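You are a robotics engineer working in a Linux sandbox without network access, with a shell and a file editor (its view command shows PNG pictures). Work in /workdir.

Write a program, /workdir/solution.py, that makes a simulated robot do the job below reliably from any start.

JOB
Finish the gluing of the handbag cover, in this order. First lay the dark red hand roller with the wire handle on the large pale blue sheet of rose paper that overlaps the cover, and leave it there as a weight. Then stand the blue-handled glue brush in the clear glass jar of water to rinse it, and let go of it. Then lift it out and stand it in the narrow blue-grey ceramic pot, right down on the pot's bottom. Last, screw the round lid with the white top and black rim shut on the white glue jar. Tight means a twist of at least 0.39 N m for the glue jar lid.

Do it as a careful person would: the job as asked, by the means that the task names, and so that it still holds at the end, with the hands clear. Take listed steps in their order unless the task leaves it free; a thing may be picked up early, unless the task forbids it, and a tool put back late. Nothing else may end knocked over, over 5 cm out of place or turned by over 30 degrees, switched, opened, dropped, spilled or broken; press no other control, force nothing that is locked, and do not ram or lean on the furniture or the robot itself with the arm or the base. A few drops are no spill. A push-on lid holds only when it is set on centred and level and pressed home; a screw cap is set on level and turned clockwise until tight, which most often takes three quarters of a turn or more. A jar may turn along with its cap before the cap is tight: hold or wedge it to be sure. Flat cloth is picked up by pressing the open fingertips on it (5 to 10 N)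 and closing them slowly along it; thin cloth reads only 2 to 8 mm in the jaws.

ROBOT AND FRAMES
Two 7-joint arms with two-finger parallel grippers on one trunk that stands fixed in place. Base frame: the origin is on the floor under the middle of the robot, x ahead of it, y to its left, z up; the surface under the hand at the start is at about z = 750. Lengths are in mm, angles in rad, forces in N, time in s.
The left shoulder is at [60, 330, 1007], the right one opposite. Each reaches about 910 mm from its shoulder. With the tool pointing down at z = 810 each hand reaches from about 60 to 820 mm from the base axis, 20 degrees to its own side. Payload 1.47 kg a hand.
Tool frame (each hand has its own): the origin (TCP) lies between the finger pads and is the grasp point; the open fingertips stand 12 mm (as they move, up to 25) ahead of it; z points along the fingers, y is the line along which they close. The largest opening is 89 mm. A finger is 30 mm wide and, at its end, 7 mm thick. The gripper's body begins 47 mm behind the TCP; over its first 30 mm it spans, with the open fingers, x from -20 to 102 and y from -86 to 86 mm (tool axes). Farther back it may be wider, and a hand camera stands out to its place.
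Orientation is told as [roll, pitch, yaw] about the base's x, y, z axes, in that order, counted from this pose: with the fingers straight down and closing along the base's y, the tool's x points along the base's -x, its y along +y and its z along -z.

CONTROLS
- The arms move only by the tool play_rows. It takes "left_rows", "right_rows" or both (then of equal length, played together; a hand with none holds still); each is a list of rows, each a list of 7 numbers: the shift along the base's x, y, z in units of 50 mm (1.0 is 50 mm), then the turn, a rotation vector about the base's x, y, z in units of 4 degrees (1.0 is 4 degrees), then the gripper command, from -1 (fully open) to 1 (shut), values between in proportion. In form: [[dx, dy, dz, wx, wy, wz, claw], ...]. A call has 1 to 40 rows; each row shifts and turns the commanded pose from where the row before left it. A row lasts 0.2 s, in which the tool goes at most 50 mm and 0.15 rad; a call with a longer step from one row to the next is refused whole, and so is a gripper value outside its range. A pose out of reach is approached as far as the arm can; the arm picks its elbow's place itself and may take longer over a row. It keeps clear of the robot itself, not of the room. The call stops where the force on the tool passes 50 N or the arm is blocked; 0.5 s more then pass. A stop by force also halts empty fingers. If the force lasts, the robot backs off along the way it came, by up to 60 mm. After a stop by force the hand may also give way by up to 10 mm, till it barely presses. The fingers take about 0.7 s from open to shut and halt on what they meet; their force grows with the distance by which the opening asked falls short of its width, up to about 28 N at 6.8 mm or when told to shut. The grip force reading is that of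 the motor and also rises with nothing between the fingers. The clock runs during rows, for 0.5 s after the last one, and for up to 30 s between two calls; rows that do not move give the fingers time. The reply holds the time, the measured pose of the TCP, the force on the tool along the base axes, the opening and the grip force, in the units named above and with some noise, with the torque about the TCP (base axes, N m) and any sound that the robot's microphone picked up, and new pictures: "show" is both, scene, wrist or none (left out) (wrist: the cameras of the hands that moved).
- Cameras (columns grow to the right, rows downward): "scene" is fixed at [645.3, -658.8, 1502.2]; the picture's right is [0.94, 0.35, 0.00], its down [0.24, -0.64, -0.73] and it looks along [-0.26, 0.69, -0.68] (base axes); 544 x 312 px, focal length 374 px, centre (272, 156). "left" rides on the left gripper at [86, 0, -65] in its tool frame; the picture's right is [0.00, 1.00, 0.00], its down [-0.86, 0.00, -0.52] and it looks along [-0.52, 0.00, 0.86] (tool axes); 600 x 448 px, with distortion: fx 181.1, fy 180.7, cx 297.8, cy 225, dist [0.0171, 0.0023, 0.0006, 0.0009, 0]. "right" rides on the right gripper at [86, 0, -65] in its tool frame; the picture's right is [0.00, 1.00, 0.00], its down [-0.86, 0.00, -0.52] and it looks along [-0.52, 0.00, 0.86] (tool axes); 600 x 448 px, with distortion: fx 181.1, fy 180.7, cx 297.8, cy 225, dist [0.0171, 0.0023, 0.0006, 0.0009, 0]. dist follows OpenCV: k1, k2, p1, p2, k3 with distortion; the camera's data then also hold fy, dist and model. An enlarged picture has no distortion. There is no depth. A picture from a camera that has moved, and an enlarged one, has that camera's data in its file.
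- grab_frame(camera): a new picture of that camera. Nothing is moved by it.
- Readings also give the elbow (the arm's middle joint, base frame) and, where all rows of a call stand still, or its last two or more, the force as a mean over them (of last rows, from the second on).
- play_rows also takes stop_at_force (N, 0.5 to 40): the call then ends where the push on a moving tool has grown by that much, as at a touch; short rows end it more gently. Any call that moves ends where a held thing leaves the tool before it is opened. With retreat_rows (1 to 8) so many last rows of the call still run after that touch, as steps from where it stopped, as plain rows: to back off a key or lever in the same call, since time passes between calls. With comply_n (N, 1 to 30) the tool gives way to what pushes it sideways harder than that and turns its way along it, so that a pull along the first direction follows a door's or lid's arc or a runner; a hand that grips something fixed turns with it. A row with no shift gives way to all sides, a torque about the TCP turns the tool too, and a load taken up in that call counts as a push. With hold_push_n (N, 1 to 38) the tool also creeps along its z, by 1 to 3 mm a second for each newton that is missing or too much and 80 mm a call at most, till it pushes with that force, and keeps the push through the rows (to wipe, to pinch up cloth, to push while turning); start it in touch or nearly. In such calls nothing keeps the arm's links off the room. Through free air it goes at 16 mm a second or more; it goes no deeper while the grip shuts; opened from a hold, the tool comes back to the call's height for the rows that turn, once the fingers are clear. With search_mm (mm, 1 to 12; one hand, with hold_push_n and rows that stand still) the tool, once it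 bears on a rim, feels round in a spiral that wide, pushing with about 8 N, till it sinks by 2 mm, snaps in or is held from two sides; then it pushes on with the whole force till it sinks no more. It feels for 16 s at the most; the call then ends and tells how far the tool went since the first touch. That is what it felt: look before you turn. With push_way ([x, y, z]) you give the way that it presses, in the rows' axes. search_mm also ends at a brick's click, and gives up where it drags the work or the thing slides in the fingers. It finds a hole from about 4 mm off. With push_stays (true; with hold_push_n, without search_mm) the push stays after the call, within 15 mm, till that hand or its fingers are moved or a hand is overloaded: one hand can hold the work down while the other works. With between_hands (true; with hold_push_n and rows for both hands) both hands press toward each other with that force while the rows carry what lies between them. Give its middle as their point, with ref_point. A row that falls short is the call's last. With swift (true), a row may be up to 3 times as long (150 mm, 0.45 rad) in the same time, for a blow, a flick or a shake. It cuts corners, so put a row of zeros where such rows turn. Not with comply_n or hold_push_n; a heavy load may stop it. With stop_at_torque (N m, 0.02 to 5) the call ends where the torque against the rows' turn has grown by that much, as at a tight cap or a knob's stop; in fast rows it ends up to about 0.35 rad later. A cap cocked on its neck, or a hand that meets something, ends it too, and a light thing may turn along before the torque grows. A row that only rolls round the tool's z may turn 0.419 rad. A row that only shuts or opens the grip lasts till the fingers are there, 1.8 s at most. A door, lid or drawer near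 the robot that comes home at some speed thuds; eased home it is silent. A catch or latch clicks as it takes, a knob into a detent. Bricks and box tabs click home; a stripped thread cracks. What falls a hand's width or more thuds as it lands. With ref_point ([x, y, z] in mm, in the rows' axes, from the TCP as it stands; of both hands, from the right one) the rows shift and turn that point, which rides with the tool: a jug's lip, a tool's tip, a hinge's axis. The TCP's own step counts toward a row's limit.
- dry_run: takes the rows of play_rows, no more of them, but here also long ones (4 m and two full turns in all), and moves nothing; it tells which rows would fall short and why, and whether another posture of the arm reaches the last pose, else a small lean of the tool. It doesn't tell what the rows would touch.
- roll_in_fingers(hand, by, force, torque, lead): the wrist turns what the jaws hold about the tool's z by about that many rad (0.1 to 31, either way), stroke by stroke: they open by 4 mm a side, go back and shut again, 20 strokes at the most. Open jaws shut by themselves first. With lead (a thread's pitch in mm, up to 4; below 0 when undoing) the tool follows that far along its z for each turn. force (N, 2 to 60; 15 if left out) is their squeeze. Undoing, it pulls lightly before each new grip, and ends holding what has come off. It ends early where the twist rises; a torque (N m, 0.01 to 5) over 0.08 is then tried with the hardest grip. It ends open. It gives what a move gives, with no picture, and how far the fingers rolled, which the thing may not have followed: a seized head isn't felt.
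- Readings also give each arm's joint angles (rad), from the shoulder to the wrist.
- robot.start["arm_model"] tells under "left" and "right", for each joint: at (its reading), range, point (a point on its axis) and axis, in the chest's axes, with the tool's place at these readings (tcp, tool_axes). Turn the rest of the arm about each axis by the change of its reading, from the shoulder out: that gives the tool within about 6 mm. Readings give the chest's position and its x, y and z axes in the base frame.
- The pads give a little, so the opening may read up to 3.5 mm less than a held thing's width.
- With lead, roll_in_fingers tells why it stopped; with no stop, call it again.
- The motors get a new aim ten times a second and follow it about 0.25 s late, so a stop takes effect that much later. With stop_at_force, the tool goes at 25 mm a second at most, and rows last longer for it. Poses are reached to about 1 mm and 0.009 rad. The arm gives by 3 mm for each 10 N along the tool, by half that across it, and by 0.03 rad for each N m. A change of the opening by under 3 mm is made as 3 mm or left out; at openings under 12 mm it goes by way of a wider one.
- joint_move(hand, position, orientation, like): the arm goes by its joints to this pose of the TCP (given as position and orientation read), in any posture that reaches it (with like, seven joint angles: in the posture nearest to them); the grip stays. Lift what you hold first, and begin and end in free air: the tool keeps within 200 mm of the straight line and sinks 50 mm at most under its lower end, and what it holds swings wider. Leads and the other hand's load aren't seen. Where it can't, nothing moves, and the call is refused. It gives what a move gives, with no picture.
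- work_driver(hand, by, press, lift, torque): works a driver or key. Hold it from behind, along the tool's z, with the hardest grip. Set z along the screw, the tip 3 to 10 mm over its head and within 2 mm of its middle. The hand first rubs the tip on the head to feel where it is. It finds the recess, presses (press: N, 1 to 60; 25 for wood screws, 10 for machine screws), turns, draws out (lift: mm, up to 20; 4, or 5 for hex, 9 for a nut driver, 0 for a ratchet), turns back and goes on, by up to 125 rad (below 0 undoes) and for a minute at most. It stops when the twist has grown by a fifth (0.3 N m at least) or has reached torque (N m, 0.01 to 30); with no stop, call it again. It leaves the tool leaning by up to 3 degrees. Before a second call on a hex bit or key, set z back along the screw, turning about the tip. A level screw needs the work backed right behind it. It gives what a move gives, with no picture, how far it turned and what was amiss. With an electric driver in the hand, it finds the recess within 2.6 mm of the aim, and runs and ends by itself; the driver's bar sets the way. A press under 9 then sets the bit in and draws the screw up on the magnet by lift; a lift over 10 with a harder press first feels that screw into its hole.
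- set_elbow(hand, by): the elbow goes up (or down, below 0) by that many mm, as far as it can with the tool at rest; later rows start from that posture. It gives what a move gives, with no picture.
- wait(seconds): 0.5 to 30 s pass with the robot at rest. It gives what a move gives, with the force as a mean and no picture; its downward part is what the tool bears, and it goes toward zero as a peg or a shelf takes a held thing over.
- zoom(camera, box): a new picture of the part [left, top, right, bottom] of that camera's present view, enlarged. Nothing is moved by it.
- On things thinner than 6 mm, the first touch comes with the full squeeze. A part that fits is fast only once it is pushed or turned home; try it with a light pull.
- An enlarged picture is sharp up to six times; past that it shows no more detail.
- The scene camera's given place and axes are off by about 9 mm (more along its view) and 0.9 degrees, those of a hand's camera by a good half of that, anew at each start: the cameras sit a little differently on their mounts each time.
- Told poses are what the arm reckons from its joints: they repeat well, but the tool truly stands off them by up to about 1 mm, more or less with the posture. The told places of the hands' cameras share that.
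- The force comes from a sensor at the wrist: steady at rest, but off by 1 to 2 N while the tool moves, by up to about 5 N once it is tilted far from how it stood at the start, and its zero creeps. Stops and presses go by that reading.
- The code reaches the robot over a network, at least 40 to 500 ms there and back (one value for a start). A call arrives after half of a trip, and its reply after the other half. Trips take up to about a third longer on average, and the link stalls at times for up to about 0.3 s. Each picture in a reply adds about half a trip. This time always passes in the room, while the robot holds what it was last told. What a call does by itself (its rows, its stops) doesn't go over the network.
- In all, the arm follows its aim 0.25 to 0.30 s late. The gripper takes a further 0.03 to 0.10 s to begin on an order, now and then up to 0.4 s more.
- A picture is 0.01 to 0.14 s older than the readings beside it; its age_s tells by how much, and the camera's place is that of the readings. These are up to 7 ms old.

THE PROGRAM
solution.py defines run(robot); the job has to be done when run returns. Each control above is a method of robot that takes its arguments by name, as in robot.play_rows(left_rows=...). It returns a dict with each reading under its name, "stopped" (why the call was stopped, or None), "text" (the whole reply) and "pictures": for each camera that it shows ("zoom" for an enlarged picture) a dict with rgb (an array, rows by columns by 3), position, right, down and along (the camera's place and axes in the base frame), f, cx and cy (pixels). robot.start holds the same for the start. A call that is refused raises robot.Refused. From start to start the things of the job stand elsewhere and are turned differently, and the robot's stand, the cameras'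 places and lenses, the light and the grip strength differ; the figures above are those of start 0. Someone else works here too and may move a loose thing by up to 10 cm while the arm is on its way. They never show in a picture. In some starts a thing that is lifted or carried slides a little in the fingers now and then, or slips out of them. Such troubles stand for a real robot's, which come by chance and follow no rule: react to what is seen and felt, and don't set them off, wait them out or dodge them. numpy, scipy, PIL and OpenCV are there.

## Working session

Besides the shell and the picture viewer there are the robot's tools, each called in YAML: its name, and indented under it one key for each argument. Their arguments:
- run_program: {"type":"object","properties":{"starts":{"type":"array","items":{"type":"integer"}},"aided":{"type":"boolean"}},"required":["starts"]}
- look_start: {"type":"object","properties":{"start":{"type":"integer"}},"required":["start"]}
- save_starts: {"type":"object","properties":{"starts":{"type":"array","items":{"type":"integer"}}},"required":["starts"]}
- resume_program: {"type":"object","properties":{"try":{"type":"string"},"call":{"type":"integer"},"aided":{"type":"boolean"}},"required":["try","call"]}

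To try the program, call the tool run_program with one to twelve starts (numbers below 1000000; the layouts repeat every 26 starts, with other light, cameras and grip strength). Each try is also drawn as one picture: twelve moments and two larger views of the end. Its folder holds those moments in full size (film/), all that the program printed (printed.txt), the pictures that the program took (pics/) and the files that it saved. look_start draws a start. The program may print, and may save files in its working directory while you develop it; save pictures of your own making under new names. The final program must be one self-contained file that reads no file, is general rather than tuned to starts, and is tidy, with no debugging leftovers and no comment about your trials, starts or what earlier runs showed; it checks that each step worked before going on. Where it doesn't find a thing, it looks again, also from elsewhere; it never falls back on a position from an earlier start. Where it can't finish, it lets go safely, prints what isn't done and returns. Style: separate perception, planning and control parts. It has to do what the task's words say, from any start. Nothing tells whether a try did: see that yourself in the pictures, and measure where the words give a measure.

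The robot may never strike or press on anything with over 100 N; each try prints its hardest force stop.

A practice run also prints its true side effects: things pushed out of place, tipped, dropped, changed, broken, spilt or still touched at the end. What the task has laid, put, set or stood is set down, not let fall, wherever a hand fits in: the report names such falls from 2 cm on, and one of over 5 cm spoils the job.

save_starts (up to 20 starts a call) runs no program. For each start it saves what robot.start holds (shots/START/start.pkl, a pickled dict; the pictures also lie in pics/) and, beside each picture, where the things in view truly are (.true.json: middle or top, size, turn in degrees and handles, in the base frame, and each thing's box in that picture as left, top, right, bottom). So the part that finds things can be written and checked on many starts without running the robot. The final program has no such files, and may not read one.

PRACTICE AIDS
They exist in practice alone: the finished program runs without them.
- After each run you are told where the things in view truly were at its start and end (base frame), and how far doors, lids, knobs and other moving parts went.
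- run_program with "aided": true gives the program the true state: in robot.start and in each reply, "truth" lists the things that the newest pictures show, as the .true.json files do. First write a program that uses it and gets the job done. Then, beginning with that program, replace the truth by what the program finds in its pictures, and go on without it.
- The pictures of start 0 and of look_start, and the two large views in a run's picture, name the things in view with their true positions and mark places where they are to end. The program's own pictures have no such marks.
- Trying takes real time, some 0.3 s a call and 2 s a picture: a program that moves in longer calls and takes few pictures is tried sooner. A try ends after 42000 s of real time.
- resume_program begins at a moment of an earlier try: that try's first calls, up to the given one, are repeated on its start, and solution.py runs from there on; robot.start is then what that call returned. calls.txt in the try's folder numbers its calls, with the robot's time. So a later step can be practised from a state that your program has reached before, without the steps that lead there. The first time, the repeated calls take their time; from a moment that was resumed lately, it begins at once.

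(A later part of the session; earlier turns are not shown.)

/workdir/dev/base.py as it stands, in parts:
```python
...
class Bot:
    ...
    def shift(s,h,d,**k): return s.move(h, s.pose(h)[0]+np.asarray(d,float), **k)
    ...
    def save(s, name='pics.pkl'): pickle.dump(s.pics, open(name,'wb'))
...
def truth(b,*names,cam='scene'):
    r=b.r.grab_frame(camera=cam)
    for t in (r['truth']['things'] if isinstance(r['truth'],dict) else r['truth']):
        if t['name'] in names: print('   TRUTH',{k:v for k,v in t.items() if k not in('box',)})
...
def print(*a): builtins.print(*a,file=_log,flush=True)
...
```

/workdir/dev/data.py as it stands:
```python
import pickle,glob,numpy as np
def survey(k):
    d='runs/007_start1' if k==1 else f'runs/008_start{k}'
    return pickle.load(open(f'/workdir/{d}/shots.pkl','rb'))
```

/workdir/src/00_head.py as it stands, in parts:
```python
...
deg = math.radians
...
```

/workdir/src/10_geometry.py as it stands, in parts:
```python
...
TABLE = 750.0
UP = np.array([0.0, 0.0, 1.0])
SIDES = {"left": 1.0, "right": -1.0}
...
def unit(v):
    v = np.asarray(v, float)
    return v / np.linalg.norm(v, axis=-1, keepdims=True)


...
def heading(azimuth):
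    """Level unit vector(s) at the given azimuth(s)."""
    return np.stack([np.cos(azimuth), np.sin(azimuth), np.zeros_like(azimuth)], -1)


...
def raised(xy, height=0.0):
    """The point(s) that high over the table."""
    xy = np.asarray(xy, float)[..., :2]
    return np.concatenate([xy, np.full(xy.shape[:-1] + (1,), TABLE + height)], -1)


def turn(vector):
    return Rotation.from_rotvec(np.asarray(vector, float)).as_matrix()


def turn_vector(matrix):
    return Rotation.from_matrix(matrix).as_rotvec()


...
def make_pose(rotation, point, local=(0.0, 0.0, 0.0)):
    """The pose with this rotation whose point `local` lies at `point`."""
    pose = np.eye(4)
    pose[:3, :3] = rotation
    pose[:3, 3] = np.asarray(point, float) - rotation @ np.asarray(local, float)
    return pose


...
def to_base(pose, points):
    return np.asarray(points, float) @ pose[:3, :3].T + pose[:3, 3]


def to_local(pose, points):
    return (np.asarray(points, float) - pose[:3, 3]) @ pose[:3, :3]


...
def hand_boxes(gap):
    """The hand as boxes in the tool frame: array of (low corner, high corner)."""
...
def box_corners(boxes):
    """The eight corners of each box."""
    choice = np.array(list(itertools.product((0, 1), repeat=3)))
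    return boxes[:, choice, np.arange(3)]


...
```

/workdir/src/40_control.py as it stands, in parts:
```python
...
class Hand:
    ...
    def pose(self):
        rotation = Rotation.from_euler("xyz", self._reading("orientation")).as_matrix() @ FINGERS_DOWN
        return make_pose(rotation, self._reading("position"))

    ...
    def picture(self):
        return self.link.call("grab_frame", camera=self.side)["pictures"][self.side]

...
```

View /workdir/v/a.png

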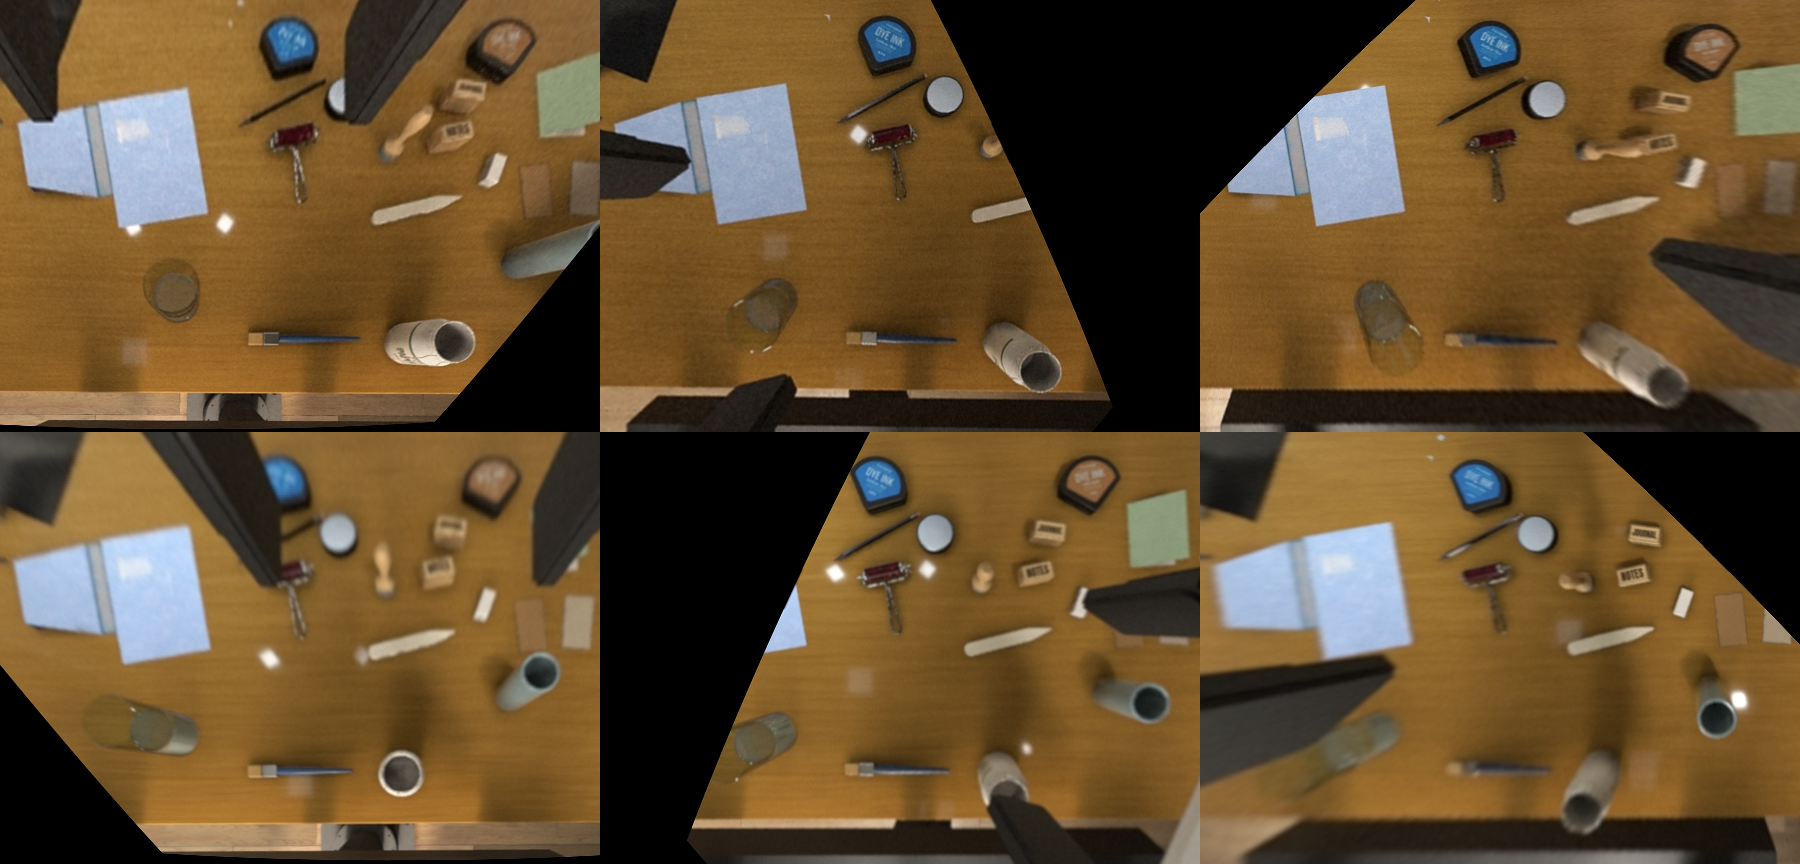

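View /workdir/v/b.png

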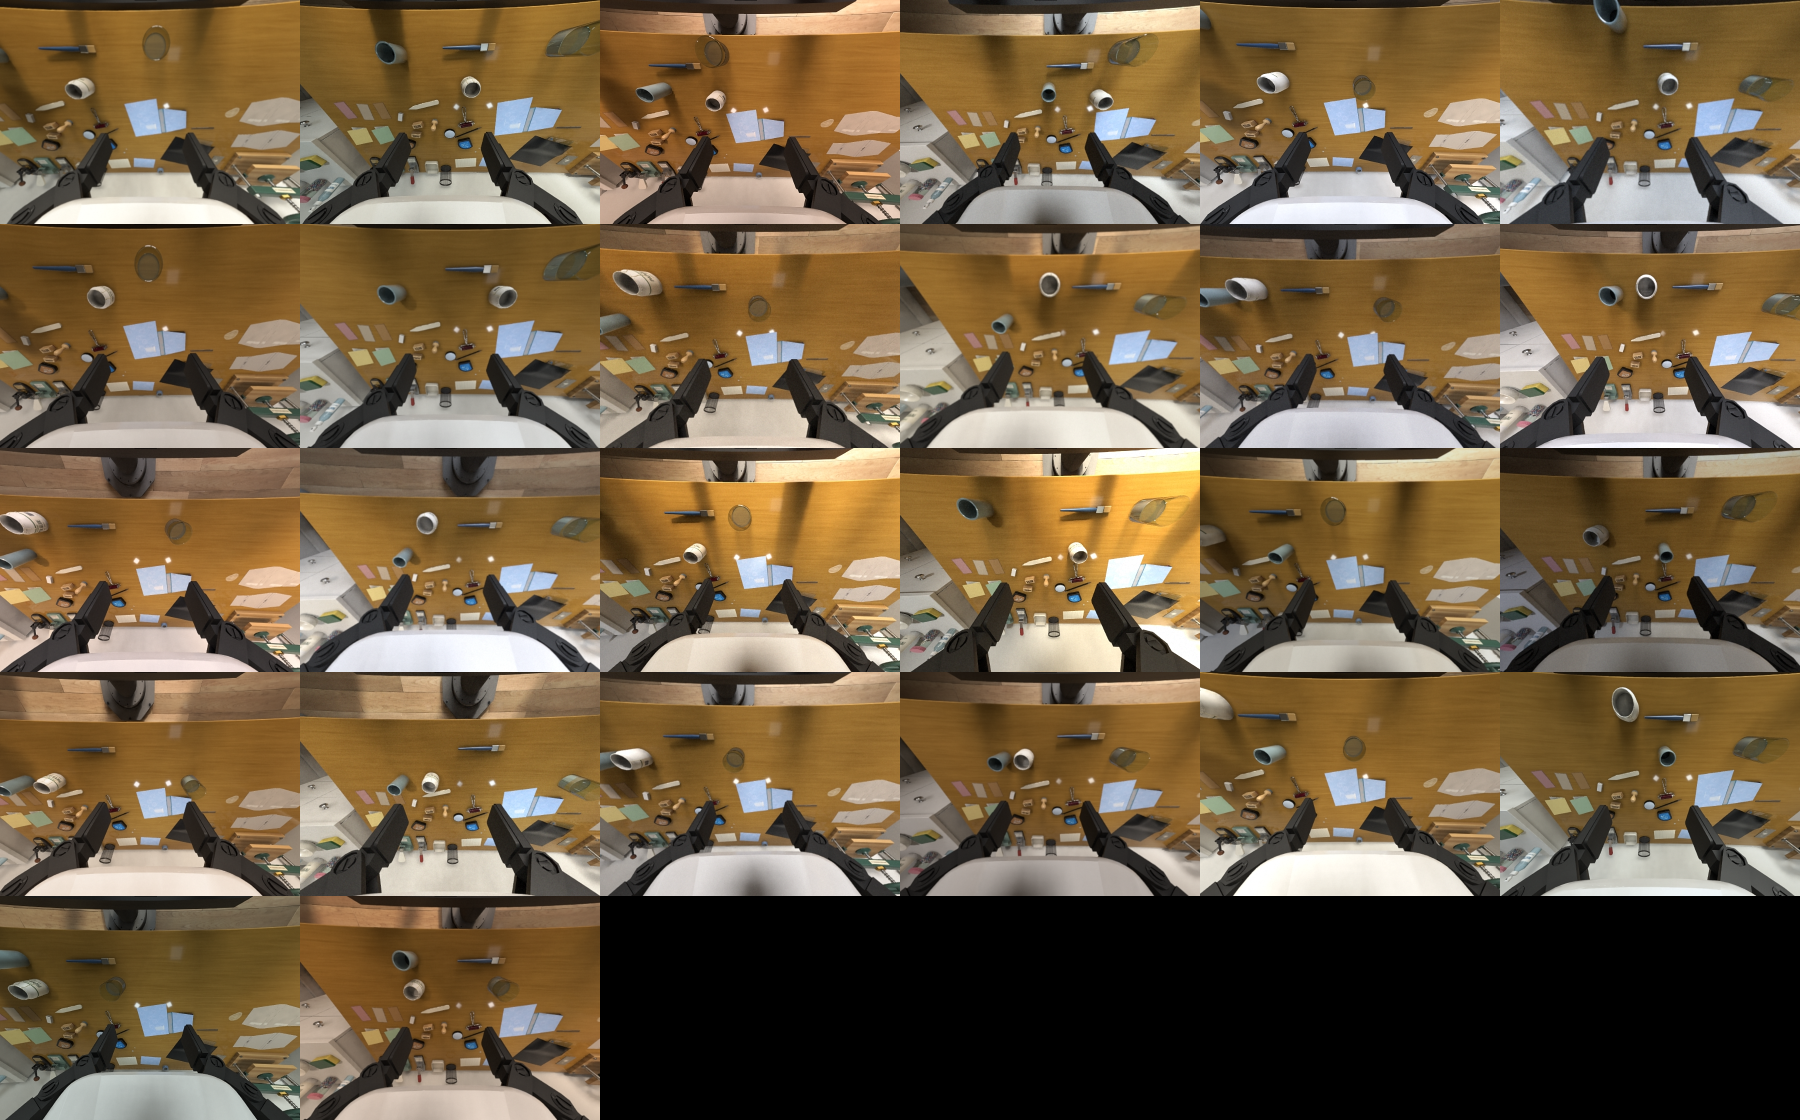

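```bash
cd /workdir; cat > src/20_views.py <<'EOF'
# =============================================================================
# Perception: pictures and cameras
# =============================================================================

class View:
    """A picture of a hand's camera, with the geometry that ties its pixels to the base frame."""

    def __init__(self, picture, side, tool, gap, mount):
        self.rgb, self.side, self.tool, self.gap = picture["rgb"], side, tool, gap
        self.size = np.array(self.rgb.shape[1::-1])
        self.focal = np.array([picture["f"], picture.get("fy", picture["f"])])
        self.centre = np.array([picture["cx"], picture["cy"]])
        self.lens = np.array(picture.get("dist", np.zeros(5)), float)
        axes = turn(turn_vector(np.array([picture["right"], picture["down"], picture["along"]]).T))
        self.told = make_pose(axes, picture["position"])
        self.set_mount(mount)

    def set_mount(self, mount):
        """`mount` is how the camera sits off its told place: a shift and a turn in its own axes."""
        self.pose = self.told @ make_pose(turn(mount[3:]), mount[:3])
        self.eye = self.pose[:3, 3]
        self.__dict__.pop("unhidden", None)

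    def project(self, points):
        """Pixels of the points; far outside the picture for those that are not ahead of the camera."""
        local = to_local(self.pose, points)
        depth = np.maximum(local[..., 2], 1e-3)
        x, y = np.clip(local[..., 0] / depth, -4, 4), np.clip(local[..., 1] / depth, -4, 4)
        k1, k2, p1, p2, k3 = self.lens
        r2 = x * x + y * y
        held = np.minimum(r2, 4.5)
        radial = 1 + held * (k1 + held * (k2 + held * k3))
        bent = np.stack([x * radial + 2 * p1 * x * y + p2 * (r2 + 2 * x * x),
                         y * radial + 2 * p2 * x * y + p1 * (r2 + 2 * y * y)], -1)
        return bent * self.focal + self.centre - 0.5

    def sight(self, pixels):
        """Unit directions, in the camera's axes, of the rays through the pixels."""
        flat = ((np.asarray(pixels, float) + 0.5 - self.centre) / self.focal).reshape(-1, 1, 2)
        ideal = cv2.undistortPoints(flat, np.eye(3), self.lens)[:, 0]
        return unit(np.c_[ideal, np.ones(len(ideal))])

    def sample(self, field, pixels):
        """The field (an image of this view's size) at the pixels, and zero outside of it."""
        flat = pixels.reshape(-1, 2).astype(np.float32)
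        padded = np.pad(flat, ((0, -len(flat) % 1024), (0, 0))).reshape(-1, 1024, 2)
        values = cv2.remap(field, padded, None, cv2.INTER_LINEAR)
        return values.reshape((-1,) + field.shape[2:])[:len(flat)].reshape(pixels.shape[:-1] + field.shape[2:])

    def at(self, field, points):
        return self.sample(field, self.project(points))

    def cover(self, image, points, value):
        """Paint over the outline of the convex body that has these corners."""
        cv2.fillConvexPoly(image, cv2.convexHull(np.round(self.project(points)).astype(np.int32)), value)

    @cached_property
    def unhidden(self):
        """1 where the camera's own hand is not in the way, else 0."""
        mask = np.ones(self.rgb.shape[:2], np.float32)
        for corners in box_corners(hand_boxes(self.gap)[:11] + [[-2.0], [2.0]]):
            corners[:, 2] = np.maximum(corners[:, 2], -72.0)
            self.cover(mask, to_base(self.tool, corners), 0.0)
        return mask


def table_grid(low, high, step):
    """Points of the table between two corners, as an array indexed by x, then y."""
    xs, ys = (np.arange(a, b, step) for a, b in zip(low, high))
    return raised(np.stack(np.meshgrid(xs, ys, indexing="ij"), -1))


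def table_matches(first, second):
    """Pixel pairs of two views that show the same spot, matched in their plans of the table."""
    step, half, slack = 1.5, 9, 16
    grid = table_grid((150.0, -560.0), (900.0, 560.0), step)
    plans, seen = [], []
    for view in (first, second):
        plans.append(cv2.GaussianBlur(view.at(np.log(view.rgb[..., 1:].astype(np.float32) + 25.0), grid), (0, 0), 1.0))
        steep = unit(view.eye - grid)[..., 2] > 0.55
        seen.append(((view.at(view.unhidden, grid) > 0.99) & steep).astype(np.uint8))
    usable = cv2.erode(seen[0] & seen[1], np.ones((2 * half + 9,) * 2, np.uint8))
    border = half + slack
    usable[:border], usable[-border:], usable[:, :border], usable[:, -border:] = 0, 0, 0, 0
    corners = cv2.goodFeaturesToTrack(plans[0].sum(2), 150, 0.004, 6, mask=usable, blockSize=7)
    pairs = []
    for j, i in [] if corners is None else corners[:, 0].astype(int):
        patch = plans[0][i - half:i + half + 1, j - half:j + half + 1]
        area = plans[1][i - border:i + border + 1, j - border:j + border + 1]
        likeness = cv2.matchTemplate(area, patch, cv2.TM_CCOEFF_NORMED)
        a, b = np.unravel_index(likeness.argmax(), likeness.shape)
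        if likeness[a, b] > 0.85 and 0 < a < 2 * slack and 0 < b < 2 * slack:
            offset = [a + peak_offset(likeness[a - 1:a + 2, b]), b + peak_offset(likeness[a, b - 1:b + 2])]
            pairs.append([grid[i, j], grid[i, j] + [*(np.array(offset) - slack) * step, 0.0]])
    pairs = np.array(pairs).reshape(-1, 2, 3)
    return first.project(pairs[:, 0]), second.project(pairs[:, 1])


def peak_offset(three):
    """Where the parabola through three evenly spaced values peaks, from the middle one."""
    return 0.5 * (three[0] - three[2]) / min(three[0] - 2 * three[1] + three[2], -1e-9)


def calibrate(views):
    """Find how each hand's camera sits, such that rays to the same spot meet, most of them on the table."""
    scale = np.tile([5.0, 5.0, 5.0, 0.009, 0.009, 0.009], 2)
    matches = []
    for first, second in itertools.combinations(views, 2):
        here, there = table_matches(first, second)
        if len(here):
            matches.append((first, first.sight(here), second, second.sight(there)))

    def mounts(unknown):
        return dict(zip(SIDES, (unknown * scale).reshape(2, 6)))

    def misses(unknown, tolerance):
        poses = {view: view.told @ make_pose(turn(mounts(unknown)[view.side][3:]), mounts(unknown)[view.side][:3])
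                 for view in views}
        parts = [0.5 * unknown]
        for first, here, second, there in matches:
            spots = []
            for view, sight in ((first, here), (second, there)):
                eye, rays = poses[view][:3, 3], sight @ poses[view][:3, :3].T
                spots.append(eye + rays * (TABLE - eye[2]) / rays[:, 2:])
            parts.append((spots[0] - spots[1])[:, :2].ravel() / tolerance)
        return np.concatenate(parts)

    unknown = np.zeros(12)
    for tolerance in (4.0, 1.5, 0.6):
        unknown = optimize.least_squares(misses, unknown, loss="cauchy", args=(tolerance,), max_nfev=25).x
    return mounts(unknown)
EOF
cat > dev/lib.py <<'EOF'
import glob,sys,pickle,time
sys.path.insert(0,'/workdir/dev')
src=''.join(open(f).read()+'\n\n' for f in sorted(glob.glob('/workdir/src/*.py')))
exec(compile(src,'/tmp/all.py','exec')); open('/tmp/all.py','w').write(src)
from data import survey
from viz import save
def views_of(k,mounts=None,n=6):
    s=survey(k)
    return [View(x['pic'],x['side'],x['pose'],x['gap'],np.zeros(6) if mounts is None else mounts[x['side']]) for x in s[:n]]
def truth_of(k):
    T={}
    for x in survey(k):
        for t in x['truth']:
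            if t['name']=='brush pot' and 'centre' not in t: continue
            T.setdefault(t['name'],t)
    return T
EOF
cat > dev/t_cal.py <<'EOF'
from lib import *
np.set_printoptions(precision=2,suppress=True,linewidth=150)
M={}
for k in range(13):
    V=views_of(k); t=time.time(); m=calibrate(V); M[k]=m
    n=sum(len(table_matches(a,b)[0]) for a,b in itertools.combinations(V,2))
    print(k,n,round(time.time()-t,1),*[np.r_[m[s][:3],np.degrees(m[s][3:])] for s in SIDES])
pickle.dump(M,open('/workdir/dev/mounts.pkl','wb'))
EOF
cd dev; python3 t_cal.py; python3 - <<'EOF'
from lib import *
print(truth_of(4).keys())
p=pickle.load(open('/workdir/runs/002_start0/pics.pkl','rb'))
for c,pic,r in p[:6]: print(c,pic['rgb'].shape,{k:(np.round(v,3).tolist() if not isinstance(v,str) else v) for k,v in pic.items() if k!='rgb'})
EOF
```

```text
0 1063 7.6 [ 4.03  0.64  3.83  0.59 -0.57  0.56] [ 3.55  4.43  4.14  1.25 -0.26  0.69]
1 613 7.7 [ 0.24 -3.94  2.87  0.75 -0.08 -0.78] [-1.2  -2.3  -6.97  0.14 -0.95 -0.43]
2 960 7.8 [ 3.7   2.62  8.65  0.82  0.24 -0.95] [-0.22 -3.37 14.92  0.34  0.56 -0.51]
3 1016 7.6 [ 2.49  2.22  9.45 -0.17  0.07  0.57] [-2.09  2.74  4.54  0.22 -0.27  0.03]
4 971 6.8 [ 1.85 -5.25 15.04 -0.26  0.05 -0.63] [ 1.41 -0.06  4.81  0.01 -0.33  1.14]
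5 876 7.1 [-0.41  0.04  2.76  1.01 -0.3  -0.61] [ 3.21 -1.84 14.    0.13 -0.08  0.13]
6 836 6.5 [ 0.37 -0.49  8.35  0.42  0.33 -0.29] [ 3.53  5.64  4.53  0.12 -0.08 -0.62]
7 894 7.1 [ 2.78  0.83  1.51  0.55 -0.06 -0.35] [ 4.56 -2.64 17.75  0.16 -1.4   0.66]
8 863 7.1 [-1.31  0.8  -0.01  0.44 -0.14 -0.34] [ 1.56  4.4   6.74  0.41 -0.75 -0.55]
9 797 6.8 [ 4.68  2.12 10.43  0.25 -0.13 -0.22] [ 4.    0.64 21.01 -0.07 -0.42 -0.24]
10 1015 7.2 [-1.4  -3.96 -4.09 -0.29  0.97 -0.95] [ 8.74 -1.34 -0.72 -0.08 -0.36 -0.34]
11 1021 7.4 [-1.29  9.51  3.19  0.47  0.34 -0.49] [-4.03  2.49 11.64  0.7   0.65 -0.34]
12 835 7.2 [ 0.37 -4.14 -8.64 -0.18 -0.02 -0.57] [ 7.03 -1.01  5.54  0.31 -0.33  0.38]
dict_keys(['brayer', 'rose paper', 'glue brush', 'rinse jar', 'glue jar', 'rinsing jar', 'brush pot', 'handbag cover', 'brayer roller', 'handbag cover spine', 'handbag cover back panel', 'pencil', 'ink dauber', 'glue jar lid', 'ink pad lid', 'bone folder', 'eraser', 'rubber stamp', 'card tag', 'green card leaf'])
right (448, 600, 3) {'position': [513.9, -84.7, 992.6], 'right': [-0.001, 1.0, -0.002], 'down': [0.858, 0.001, 0.515], 'along': [0.515, -0.001, -0.858], 'f': 181.1, 'cx': 297.8, 'cy': 225.0, 'fy': 180.7, 'dist': [0.017, 0.002, 0.001, 0.001, 0.0], 'model': 'radial', 'age_s': 0.015}
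right_zoom (447, 600, 3) {'position': [513.9, -84.8, 992.7], 'right': [-0.001, 1.0, -0.0], 'down': [0.857, 0.001, 0.516], 'along': [0.516, 0.0, -0.857], 'f': 725.4, 'cx': 303.5, 'cy': 454.8, 'age_s': 0.025}
right (448, 600, 3) {'position': [604.3, -163.4, 989.9], 'right': [-0.001, 1.0, 0.0], 'down': [0.856, 0.0, 0.517], 'along': [0.517, 0.001, -0.856], 'f': 181.1, 'cx': 297.8, 'cy': 225.0, 'fy': 180.7, 'dist': [0.017, 0.002, 0.001, 0.001, 0.0], 'model': 'radial', 'age_s': 0.035}
right_zoom (447, 600, 3) {'position': [604.3, -163.5, 989.9], 'right': [-0.001, 1.0, 0.0], 'down': [0.856, 0.0, 0.517], 'along': [0.517, 0.001, -0.856], 'f': 907.3, 'cx': 304.0, 'cy': 515.9, 'age_s': 0.045}
right (448, 600, 3) {'position': [214.2, -98.0, 990.6], 'right': [-0.0, 1.0, 0.0], 'down': [0.856, 0.0, 0.517], 'along': [0.517, 0.0, -0.856], 'f': 181.1, 'cx': 297.8, 'cy': 225.0, 'fy': 180.7, 'dist': [0.017, 0.002, 0.001, 0.001, 0.0], 'model': 'radial', 'age_s': 0.024}
right_zoom (447, 600, 3) {'position': [214.2, -98.0, 990.6], 'right': [-0.0, 1.0, 0.0], 'down': [0.856, 0.0, 0.517], 'along': [0.517, 0.0, -0.856], 'f': 455.3, 'cx': 299.9, 'cy': 368.8, 'age_s': 0.044}
```

```bash
cd /workdir/dev; cat > t_col.py <<'EOF'
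from lib import *
np.set_printoptions(precision=2,suppress=True,linewidth=170)
M=pickle.load(open('mounts.pkl','rb'))
ims=[]
for k in (1,7,12,8):
    V=views_of(k,M[k])
    for v in (V[0],V[4]):
        L=np.log(v.rgb.astype(np.float32)+12)
        g=table_grid((250,-400),(750,400),10); ok=v.at(v.unhidden,g)>0.99
        w=np.median(v.at(L,g)[ok],0); D=cv2.GaussianBlur(L-w,(0,0),0.7)
        print(k,v.side,np.exp(w)-12)
        ims.append(np.clip(v.rgb*(0.5+0.5*v.unhidden[...,None]),0,255).astype(np.uint8))
        ims.append(np.clip((D[...,2]-D[...,0])*160+40,0,255).astype(np.uint8))
save('a',[cv2.resize(i,None,fx=0.75,fy=0.75,interpolation=cv2.INTER_AREA) for i in ims],4)
EOF
python3 t_col.py
```

```text
1 left [135.87  88.73  36.81]
1 right [133.03  98.93  44.78]
7 left [155.7  110.62  46.56]
7 right [154.2  109.33  44.71]
12 left [95.12 73.95 33.  ]
12 right [112.34  75.67  30.82]
8 left [112.39  82.09  34.84]
8 right [102.55  74.55  32.  ]
```

View /workdir/v/a.png

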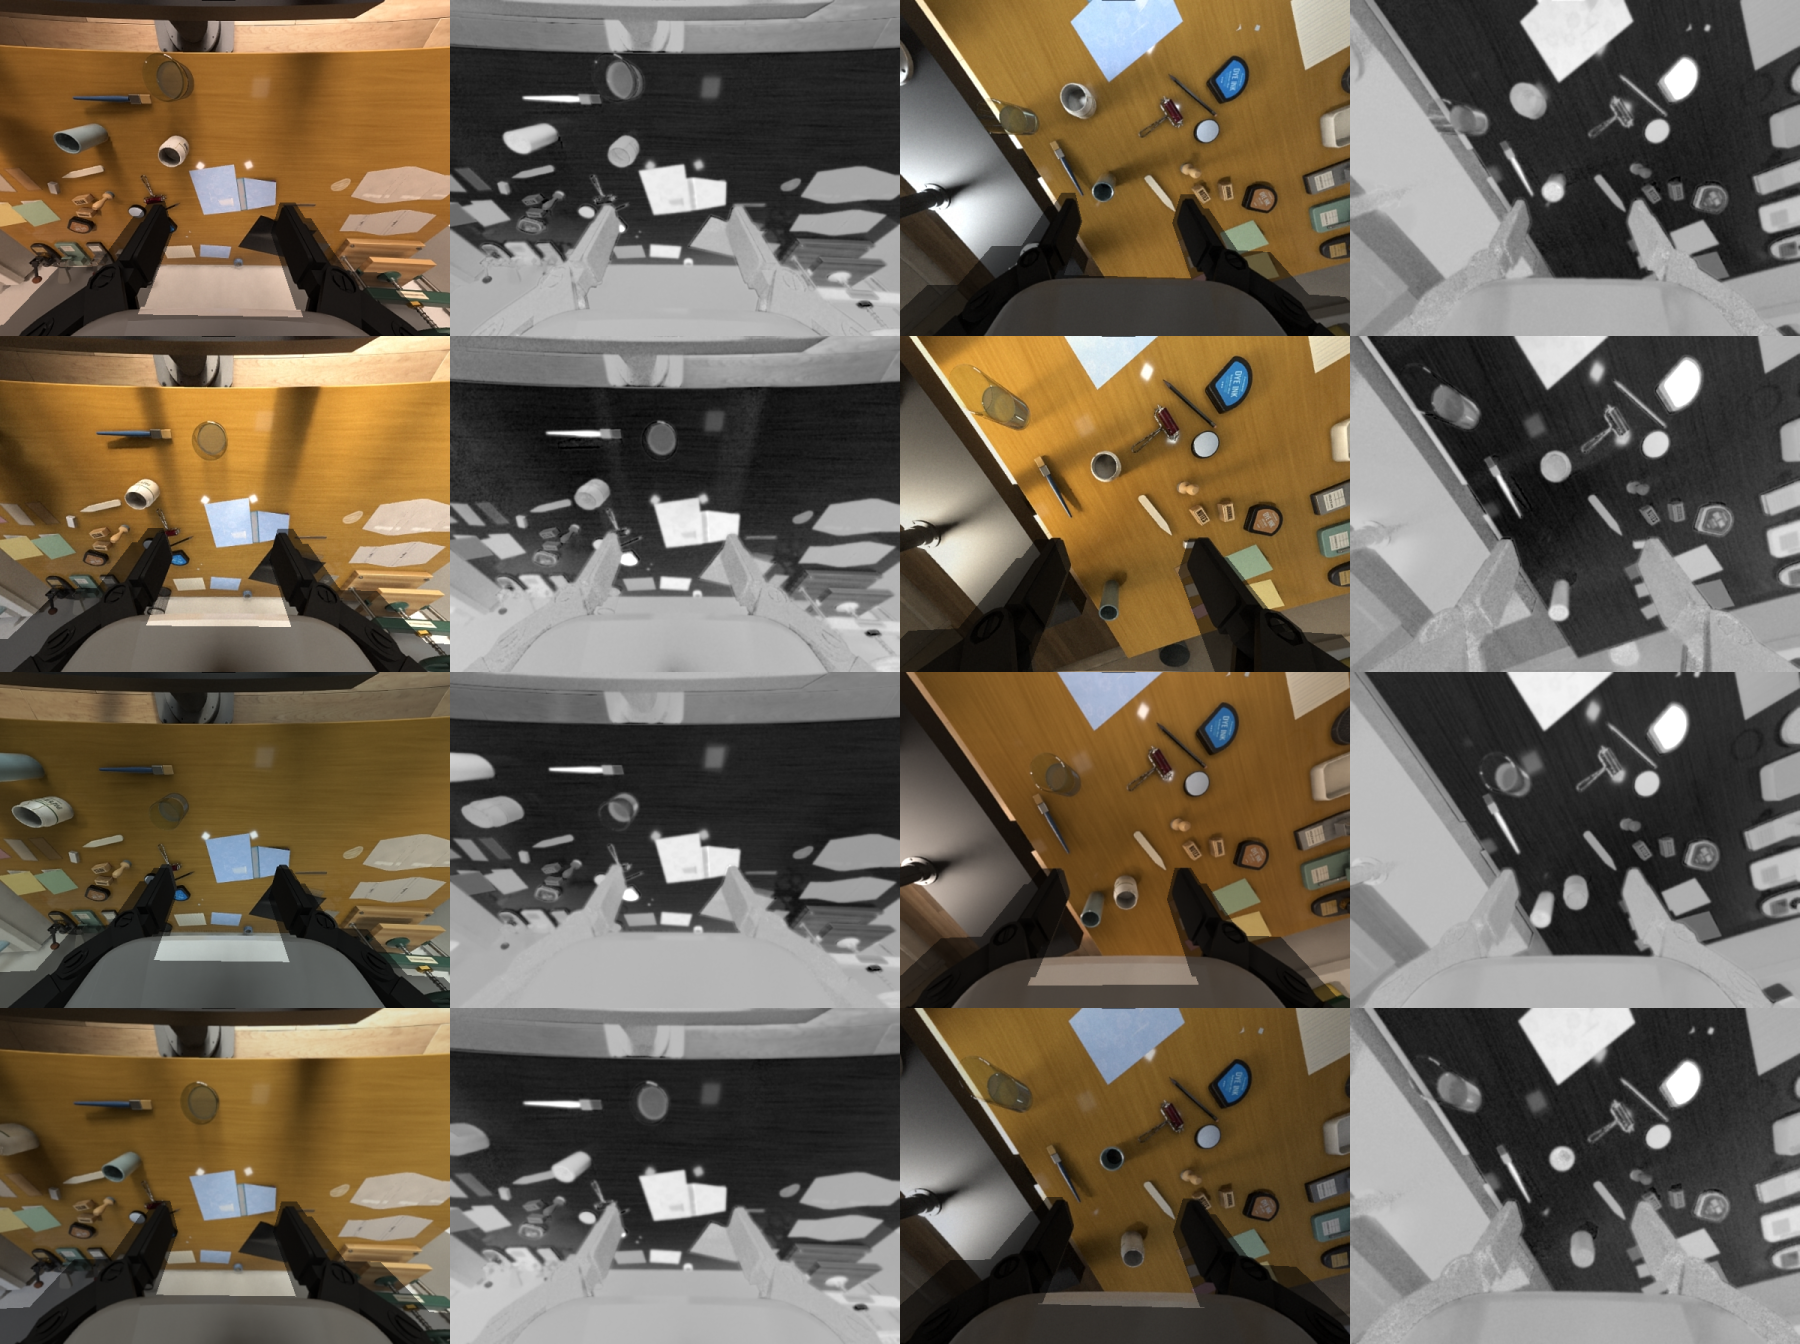

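```bash
cd /workdir/dev; cat > t_col.py <<'EOF'
from lib import *
np.set_printoptions(precision=2,suppress=True,linewidth=170)
M=pickle.load(open('mounts.pkl','rb'))
S={}
def ring(c,r,z,n=12): return raised(c,z)+r*heading(np.linspace(0,6.28,n,endpoint=False))
for k in range(13):
    V=views_of(k,M[k]); T=truth_of(k)
    for v in V:
        L=np.log(v.rgb.astype(np.float32)+8)
        g=table_grid((250,-400),(750,400),10); ok=v.at(v.unhidden,g)>0.99
        w=np.median(v.at(L,g)[ok],0); D=cv2.GaussianBlur(L-w,(0,0),0.5)
        F=np.dstack([D[...,2]-D[...,0],D[...,1]-(D[...,0]+D[...,2])/2,D.mean(2)])
        def add(n,P):
            P=np.array(P,float).reshape(-1,3); ok=(v.at(v.unhidden,P)>0.99)&(np.linalg.norm(P-v.eye,axis=1)<520)
            if ok.any(): S.setdefault(n,[]).append(v.at(F,P)[ok])
        add('wood',g[::3,::3])
        add('paper',ring(T['rose paper']['centre'],50,1))
        add('lid',ring(T['glue jar lid']['centre'],15,12.5))
        for n,kind in (('brush pot','pot'),('glue jar','jar'),('rinsing jar','glass')):
            add(kind,raised(np.tile(T[n]['centre'],(6,1)))+np.outer([5,15,25,35,45,55],UP))
        add('water',ring(T['rinsing jar']['centre'],15,42))
        b=np.array(T['glue brush']['centre']); 
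        add('handle',b+np.outer([-30,-10,10,30],[0,1,0])+[0,0,1]); add('ferrule',b+np.outer([46,52,58],[0,1,0])); add('bristle',b+np.outer([70,76,82],[0,1,0]))
        r=T['brayer roller']; add('roller',r['centre']+np.outer([-20,-10,0,10,20],r['axis']))
        add('wire',r['centre']-np.outer([40,60,80],heading(deg(12.5)))+[0,0,-6])
        add('inkpad',ring(T['ink pad lid']['centre'],18,19))
        add('folder',ring(T['bone folder']['centre'],3,4))
        add('dauber',np.array(T['ink dauber']['centre'])+np.outer([-5,10,20],UP))
        add('stamp',ring(T['rubber stamp']['centre'],5,15))
        add('pencil',T['pencil']['centre'])
for n,a in S.items():
    a=np.vstack(a); print(f'{n:8s}',len(a),*[np.percentile(a[:,i],[3,16,50,84,97]) for i in range(3)])
EOF
python3 t_col.py
```

```text
Traceback (most recent call last):
  File "/workdir/dev/t_col.py", line 26, in <module>
    add('inkpad',ring(T['ink pad lid']['centre'],18,19))
                      ~^^^^^^^^^^^^^^^
KeyError: 'ink pad lid'
```

```bash
cd /workdir/dev; cat >> lib.py <<'EOF'
_truth_of=truth_of
def truth_of(k):
    """Truth with the things that were out of view filled in from another layout by the table's shift."""
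    T=_truth_of(k)
    for j in range(13):
        U=_truth_of(j) if j!=k else T
        d=np.array(T['rose paper']['centre'])-U['rose paper']['centre']
        for n,t in U.items():
            if n not in T and 'centre' in t: T[n]=dict(t,centre=(np.array(t['centre'])+d).tolist())
    return T
import os
if not os.path.exists('/workdir/dev/truth.pkl'): pickle.dump({k:truth_of(k) for k in range(13)},open('/workdir/dev/truth.pkl','wb'))
TRUTH=pickle.load(open('/workdir/dev/truth.pkl','rb')); truth_of=TRUTH.get
EOF
python3 t_col.py
```

```text
wood     20290 [-0.13 -0.08 -0.02  0.63  1.3 ] [-0.23 -0.16  0.01  0.02  0.04] [-0.5  -0.17 -0.    0.25  0.87]
paper    508 [1.08 1.22 1.27 1.31 1.34] [-0.25 -0.24 -0.23 -0.21 -0.2 ] [0.79 0.82 0.86 0.91 0.98]
jar      321 [0.72 0.81 0.86 0.92 0.97] [-0.22 -0.2  -0.19 -0.18 -0.16] [-0.79 -0.37 -0.06  0.48  0.86]
glass    329 [0.37 0.42 0.48 0.62 0.79] [-0.15 -0.12 -0.09 -0.06 -0.05] [-0.2  -0.15 -0.06  0.04  0.19]
water    671 [0.37 0.43 0.49 0.65 0.73] [-0.14 -0.12 -0.09 -0.06 -0.05] [-0.2  -0.14 -0.06  0.05  0.19]
handle   221 [0.68 0.98 1.31 1.53 1.61] [-0.24 -0.23 -0.22 -0.21 -0.19] [-0.33 -0.2   0.02  0.38  0.62]
ferrule  156 [0.75 0.84 0.9  0.96 0.99] [-0.22 -0.2  -0.19 -0.18 -0.17] [-0.46 -0.2   0.21  0.53  0.77]
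bristle  164 [0.22 0.3  0.34 0.37 0.43] [-0.12 -0.11 -0.1  -0.08 -0.07] [0.09 0.18 0.23 0.33 0.39]
wire     195 [0.03 0.16 0.32 0.63 0.75] [-0.19 -0.17 -0.1  -0.05 -0.01] [-0.83 -0.5  -0.27 -0.02  0.23]
lid      424 [1.03 1.08 1.12 1.16 1.19] [-0.24 -0.22 -0.21 -0.2  -0.19] [0.54 0.63 0.71 0.78 0.83]
roller   271 [0.09 0.17 0.29 0.39 0.49] [-0.96 -0.86 -0.72 -0.6  -0.48] [-1.17 -1.04 -0.84 -0.72 -0.58]
inkpad   493 [1.53 1.72 2.03 2.19 2.3 ] [-0.14 -0.11 -0.05 -0.02  0.01] [0.01 0.14 0.27 0.46 0.61]
pencil   48 [0.08 0.24 0.54 0.81 0.95] [-0.22 -0.2  -0.15 -0.07 -0.02] [-1.36 -0.91 -0.22  0.01  0.58]
pot      261 [0.73 0.85 1.02 1.16 1.27] [-0.17 -0.16 -0.15 -0.12 -0.09] [-1.96 -1.24 -0.05  0.32  0.54]
folder   492 [0.75 0.79 0.82 0.85 0.91] [-0.21 -0.18 -0.17 -0.16 -0.15] [0.55 0.64 0.71 0.77 0.8 ]
dauber   119 [0.22 0.36 0.43 0.5  0.56] [-0.16 -0.15 -0.14 -0.12 -0.11] [-0.04  0.25  0.47  0.65  0.76]
stamp    402 [0.1  0.34 0.46 0.52 0.61] [-0.18 -0.16 -0.14 -0.12 -0.06] [-0.58 -0.22  0.03  0.27  0.42]
```

```bash
cd /workdir/dev; cat > t_prof.py <<'EOF'
from lib import *
M=pickle.load(open('mounts.pkl','rb'))
def side(v,c,F=None,s=2.6):
    d=unit((c-v.eye)*[1,1,0]); e=np.cross(d,UP)
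    u,z=np.meshgrid(np.arange(-55,55,1/s),np.arange(150,-50,-1/s))
    P=raised(c)+u[...,None]*e+z[...,None]*UP
    return v.at(v.rgb if F is None else F,P),P
def blue(v):
    L=np.log(v.rgb.astype(np.float32)+8); g=table_grid((250,-400),(750,400),10); ok=v.at(v.unhidden,g)>0.99
    D=L-np.median(v.at(L,g)[ok],0); return np.clip((D[...,2]-D[...,0])*230+30,0,255).astype(np.uint8)
ims=[]
def draw(v,c,prof,F):
    uv=v.project(raised(c,45)); r=62*v.focal[0]/to_local(v.pose,raised(c,45))[2]*1.35; s=150/r
    A=np.array([[s,0,150-s*uv[0]],[0,s,150-s*uv[1]]])
    im=cv2.warpAffine(F,A,(300,300),flags=cv2.INTER_CUBIC)
    if im.ndim==2: im=np.dstack([im]*3)
    im=im.copy()
    for h,rr in prof:
        p=v.project(raised(c,h)+rr*heading(np.linspace(0,6.28,30)))*s+A[:,2]
        for q in p: cv2.circle(im,tuple(np.round(q).astype(int)),1,(255,0,0),-1)
    return im
for k,i in ((4,3),(7,0),(7,3),(2,1),(9,0),(11,1)):
    v=views_of(k,M[k])[i]; c=np.array(truth_of(k)['rinsing jar']['centre'],float)
    ims+=[draw(v,c,[(0,35),(43,33),(95,35)],F) for F in (v.rgb,blue(v))]
for k,i in ((4,0),(11,3),(12,0)):
    v=views_of(k,M[k])[i]; c=np.array(truth_of(k)['glue jar']['centre'],float)
    ims+=[draw(v,c,[(0,33),(55,33),(74,27.3)],F) for F in (v.rgb,blue(v))]
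for k,i in ((1,0),(7,3),(4,5)):
    v=views_of(k,M[k])[i]; c=np.array(truth_of(k)['brush pot']['centre'],float)
    ims+=[draw(v,c,[(0,26),(85,26)],F) for F in (v.rgb,blue(v))]
save('a',ims,6)
EOF
python3 t_prof.py
```

```text
(no output)
```

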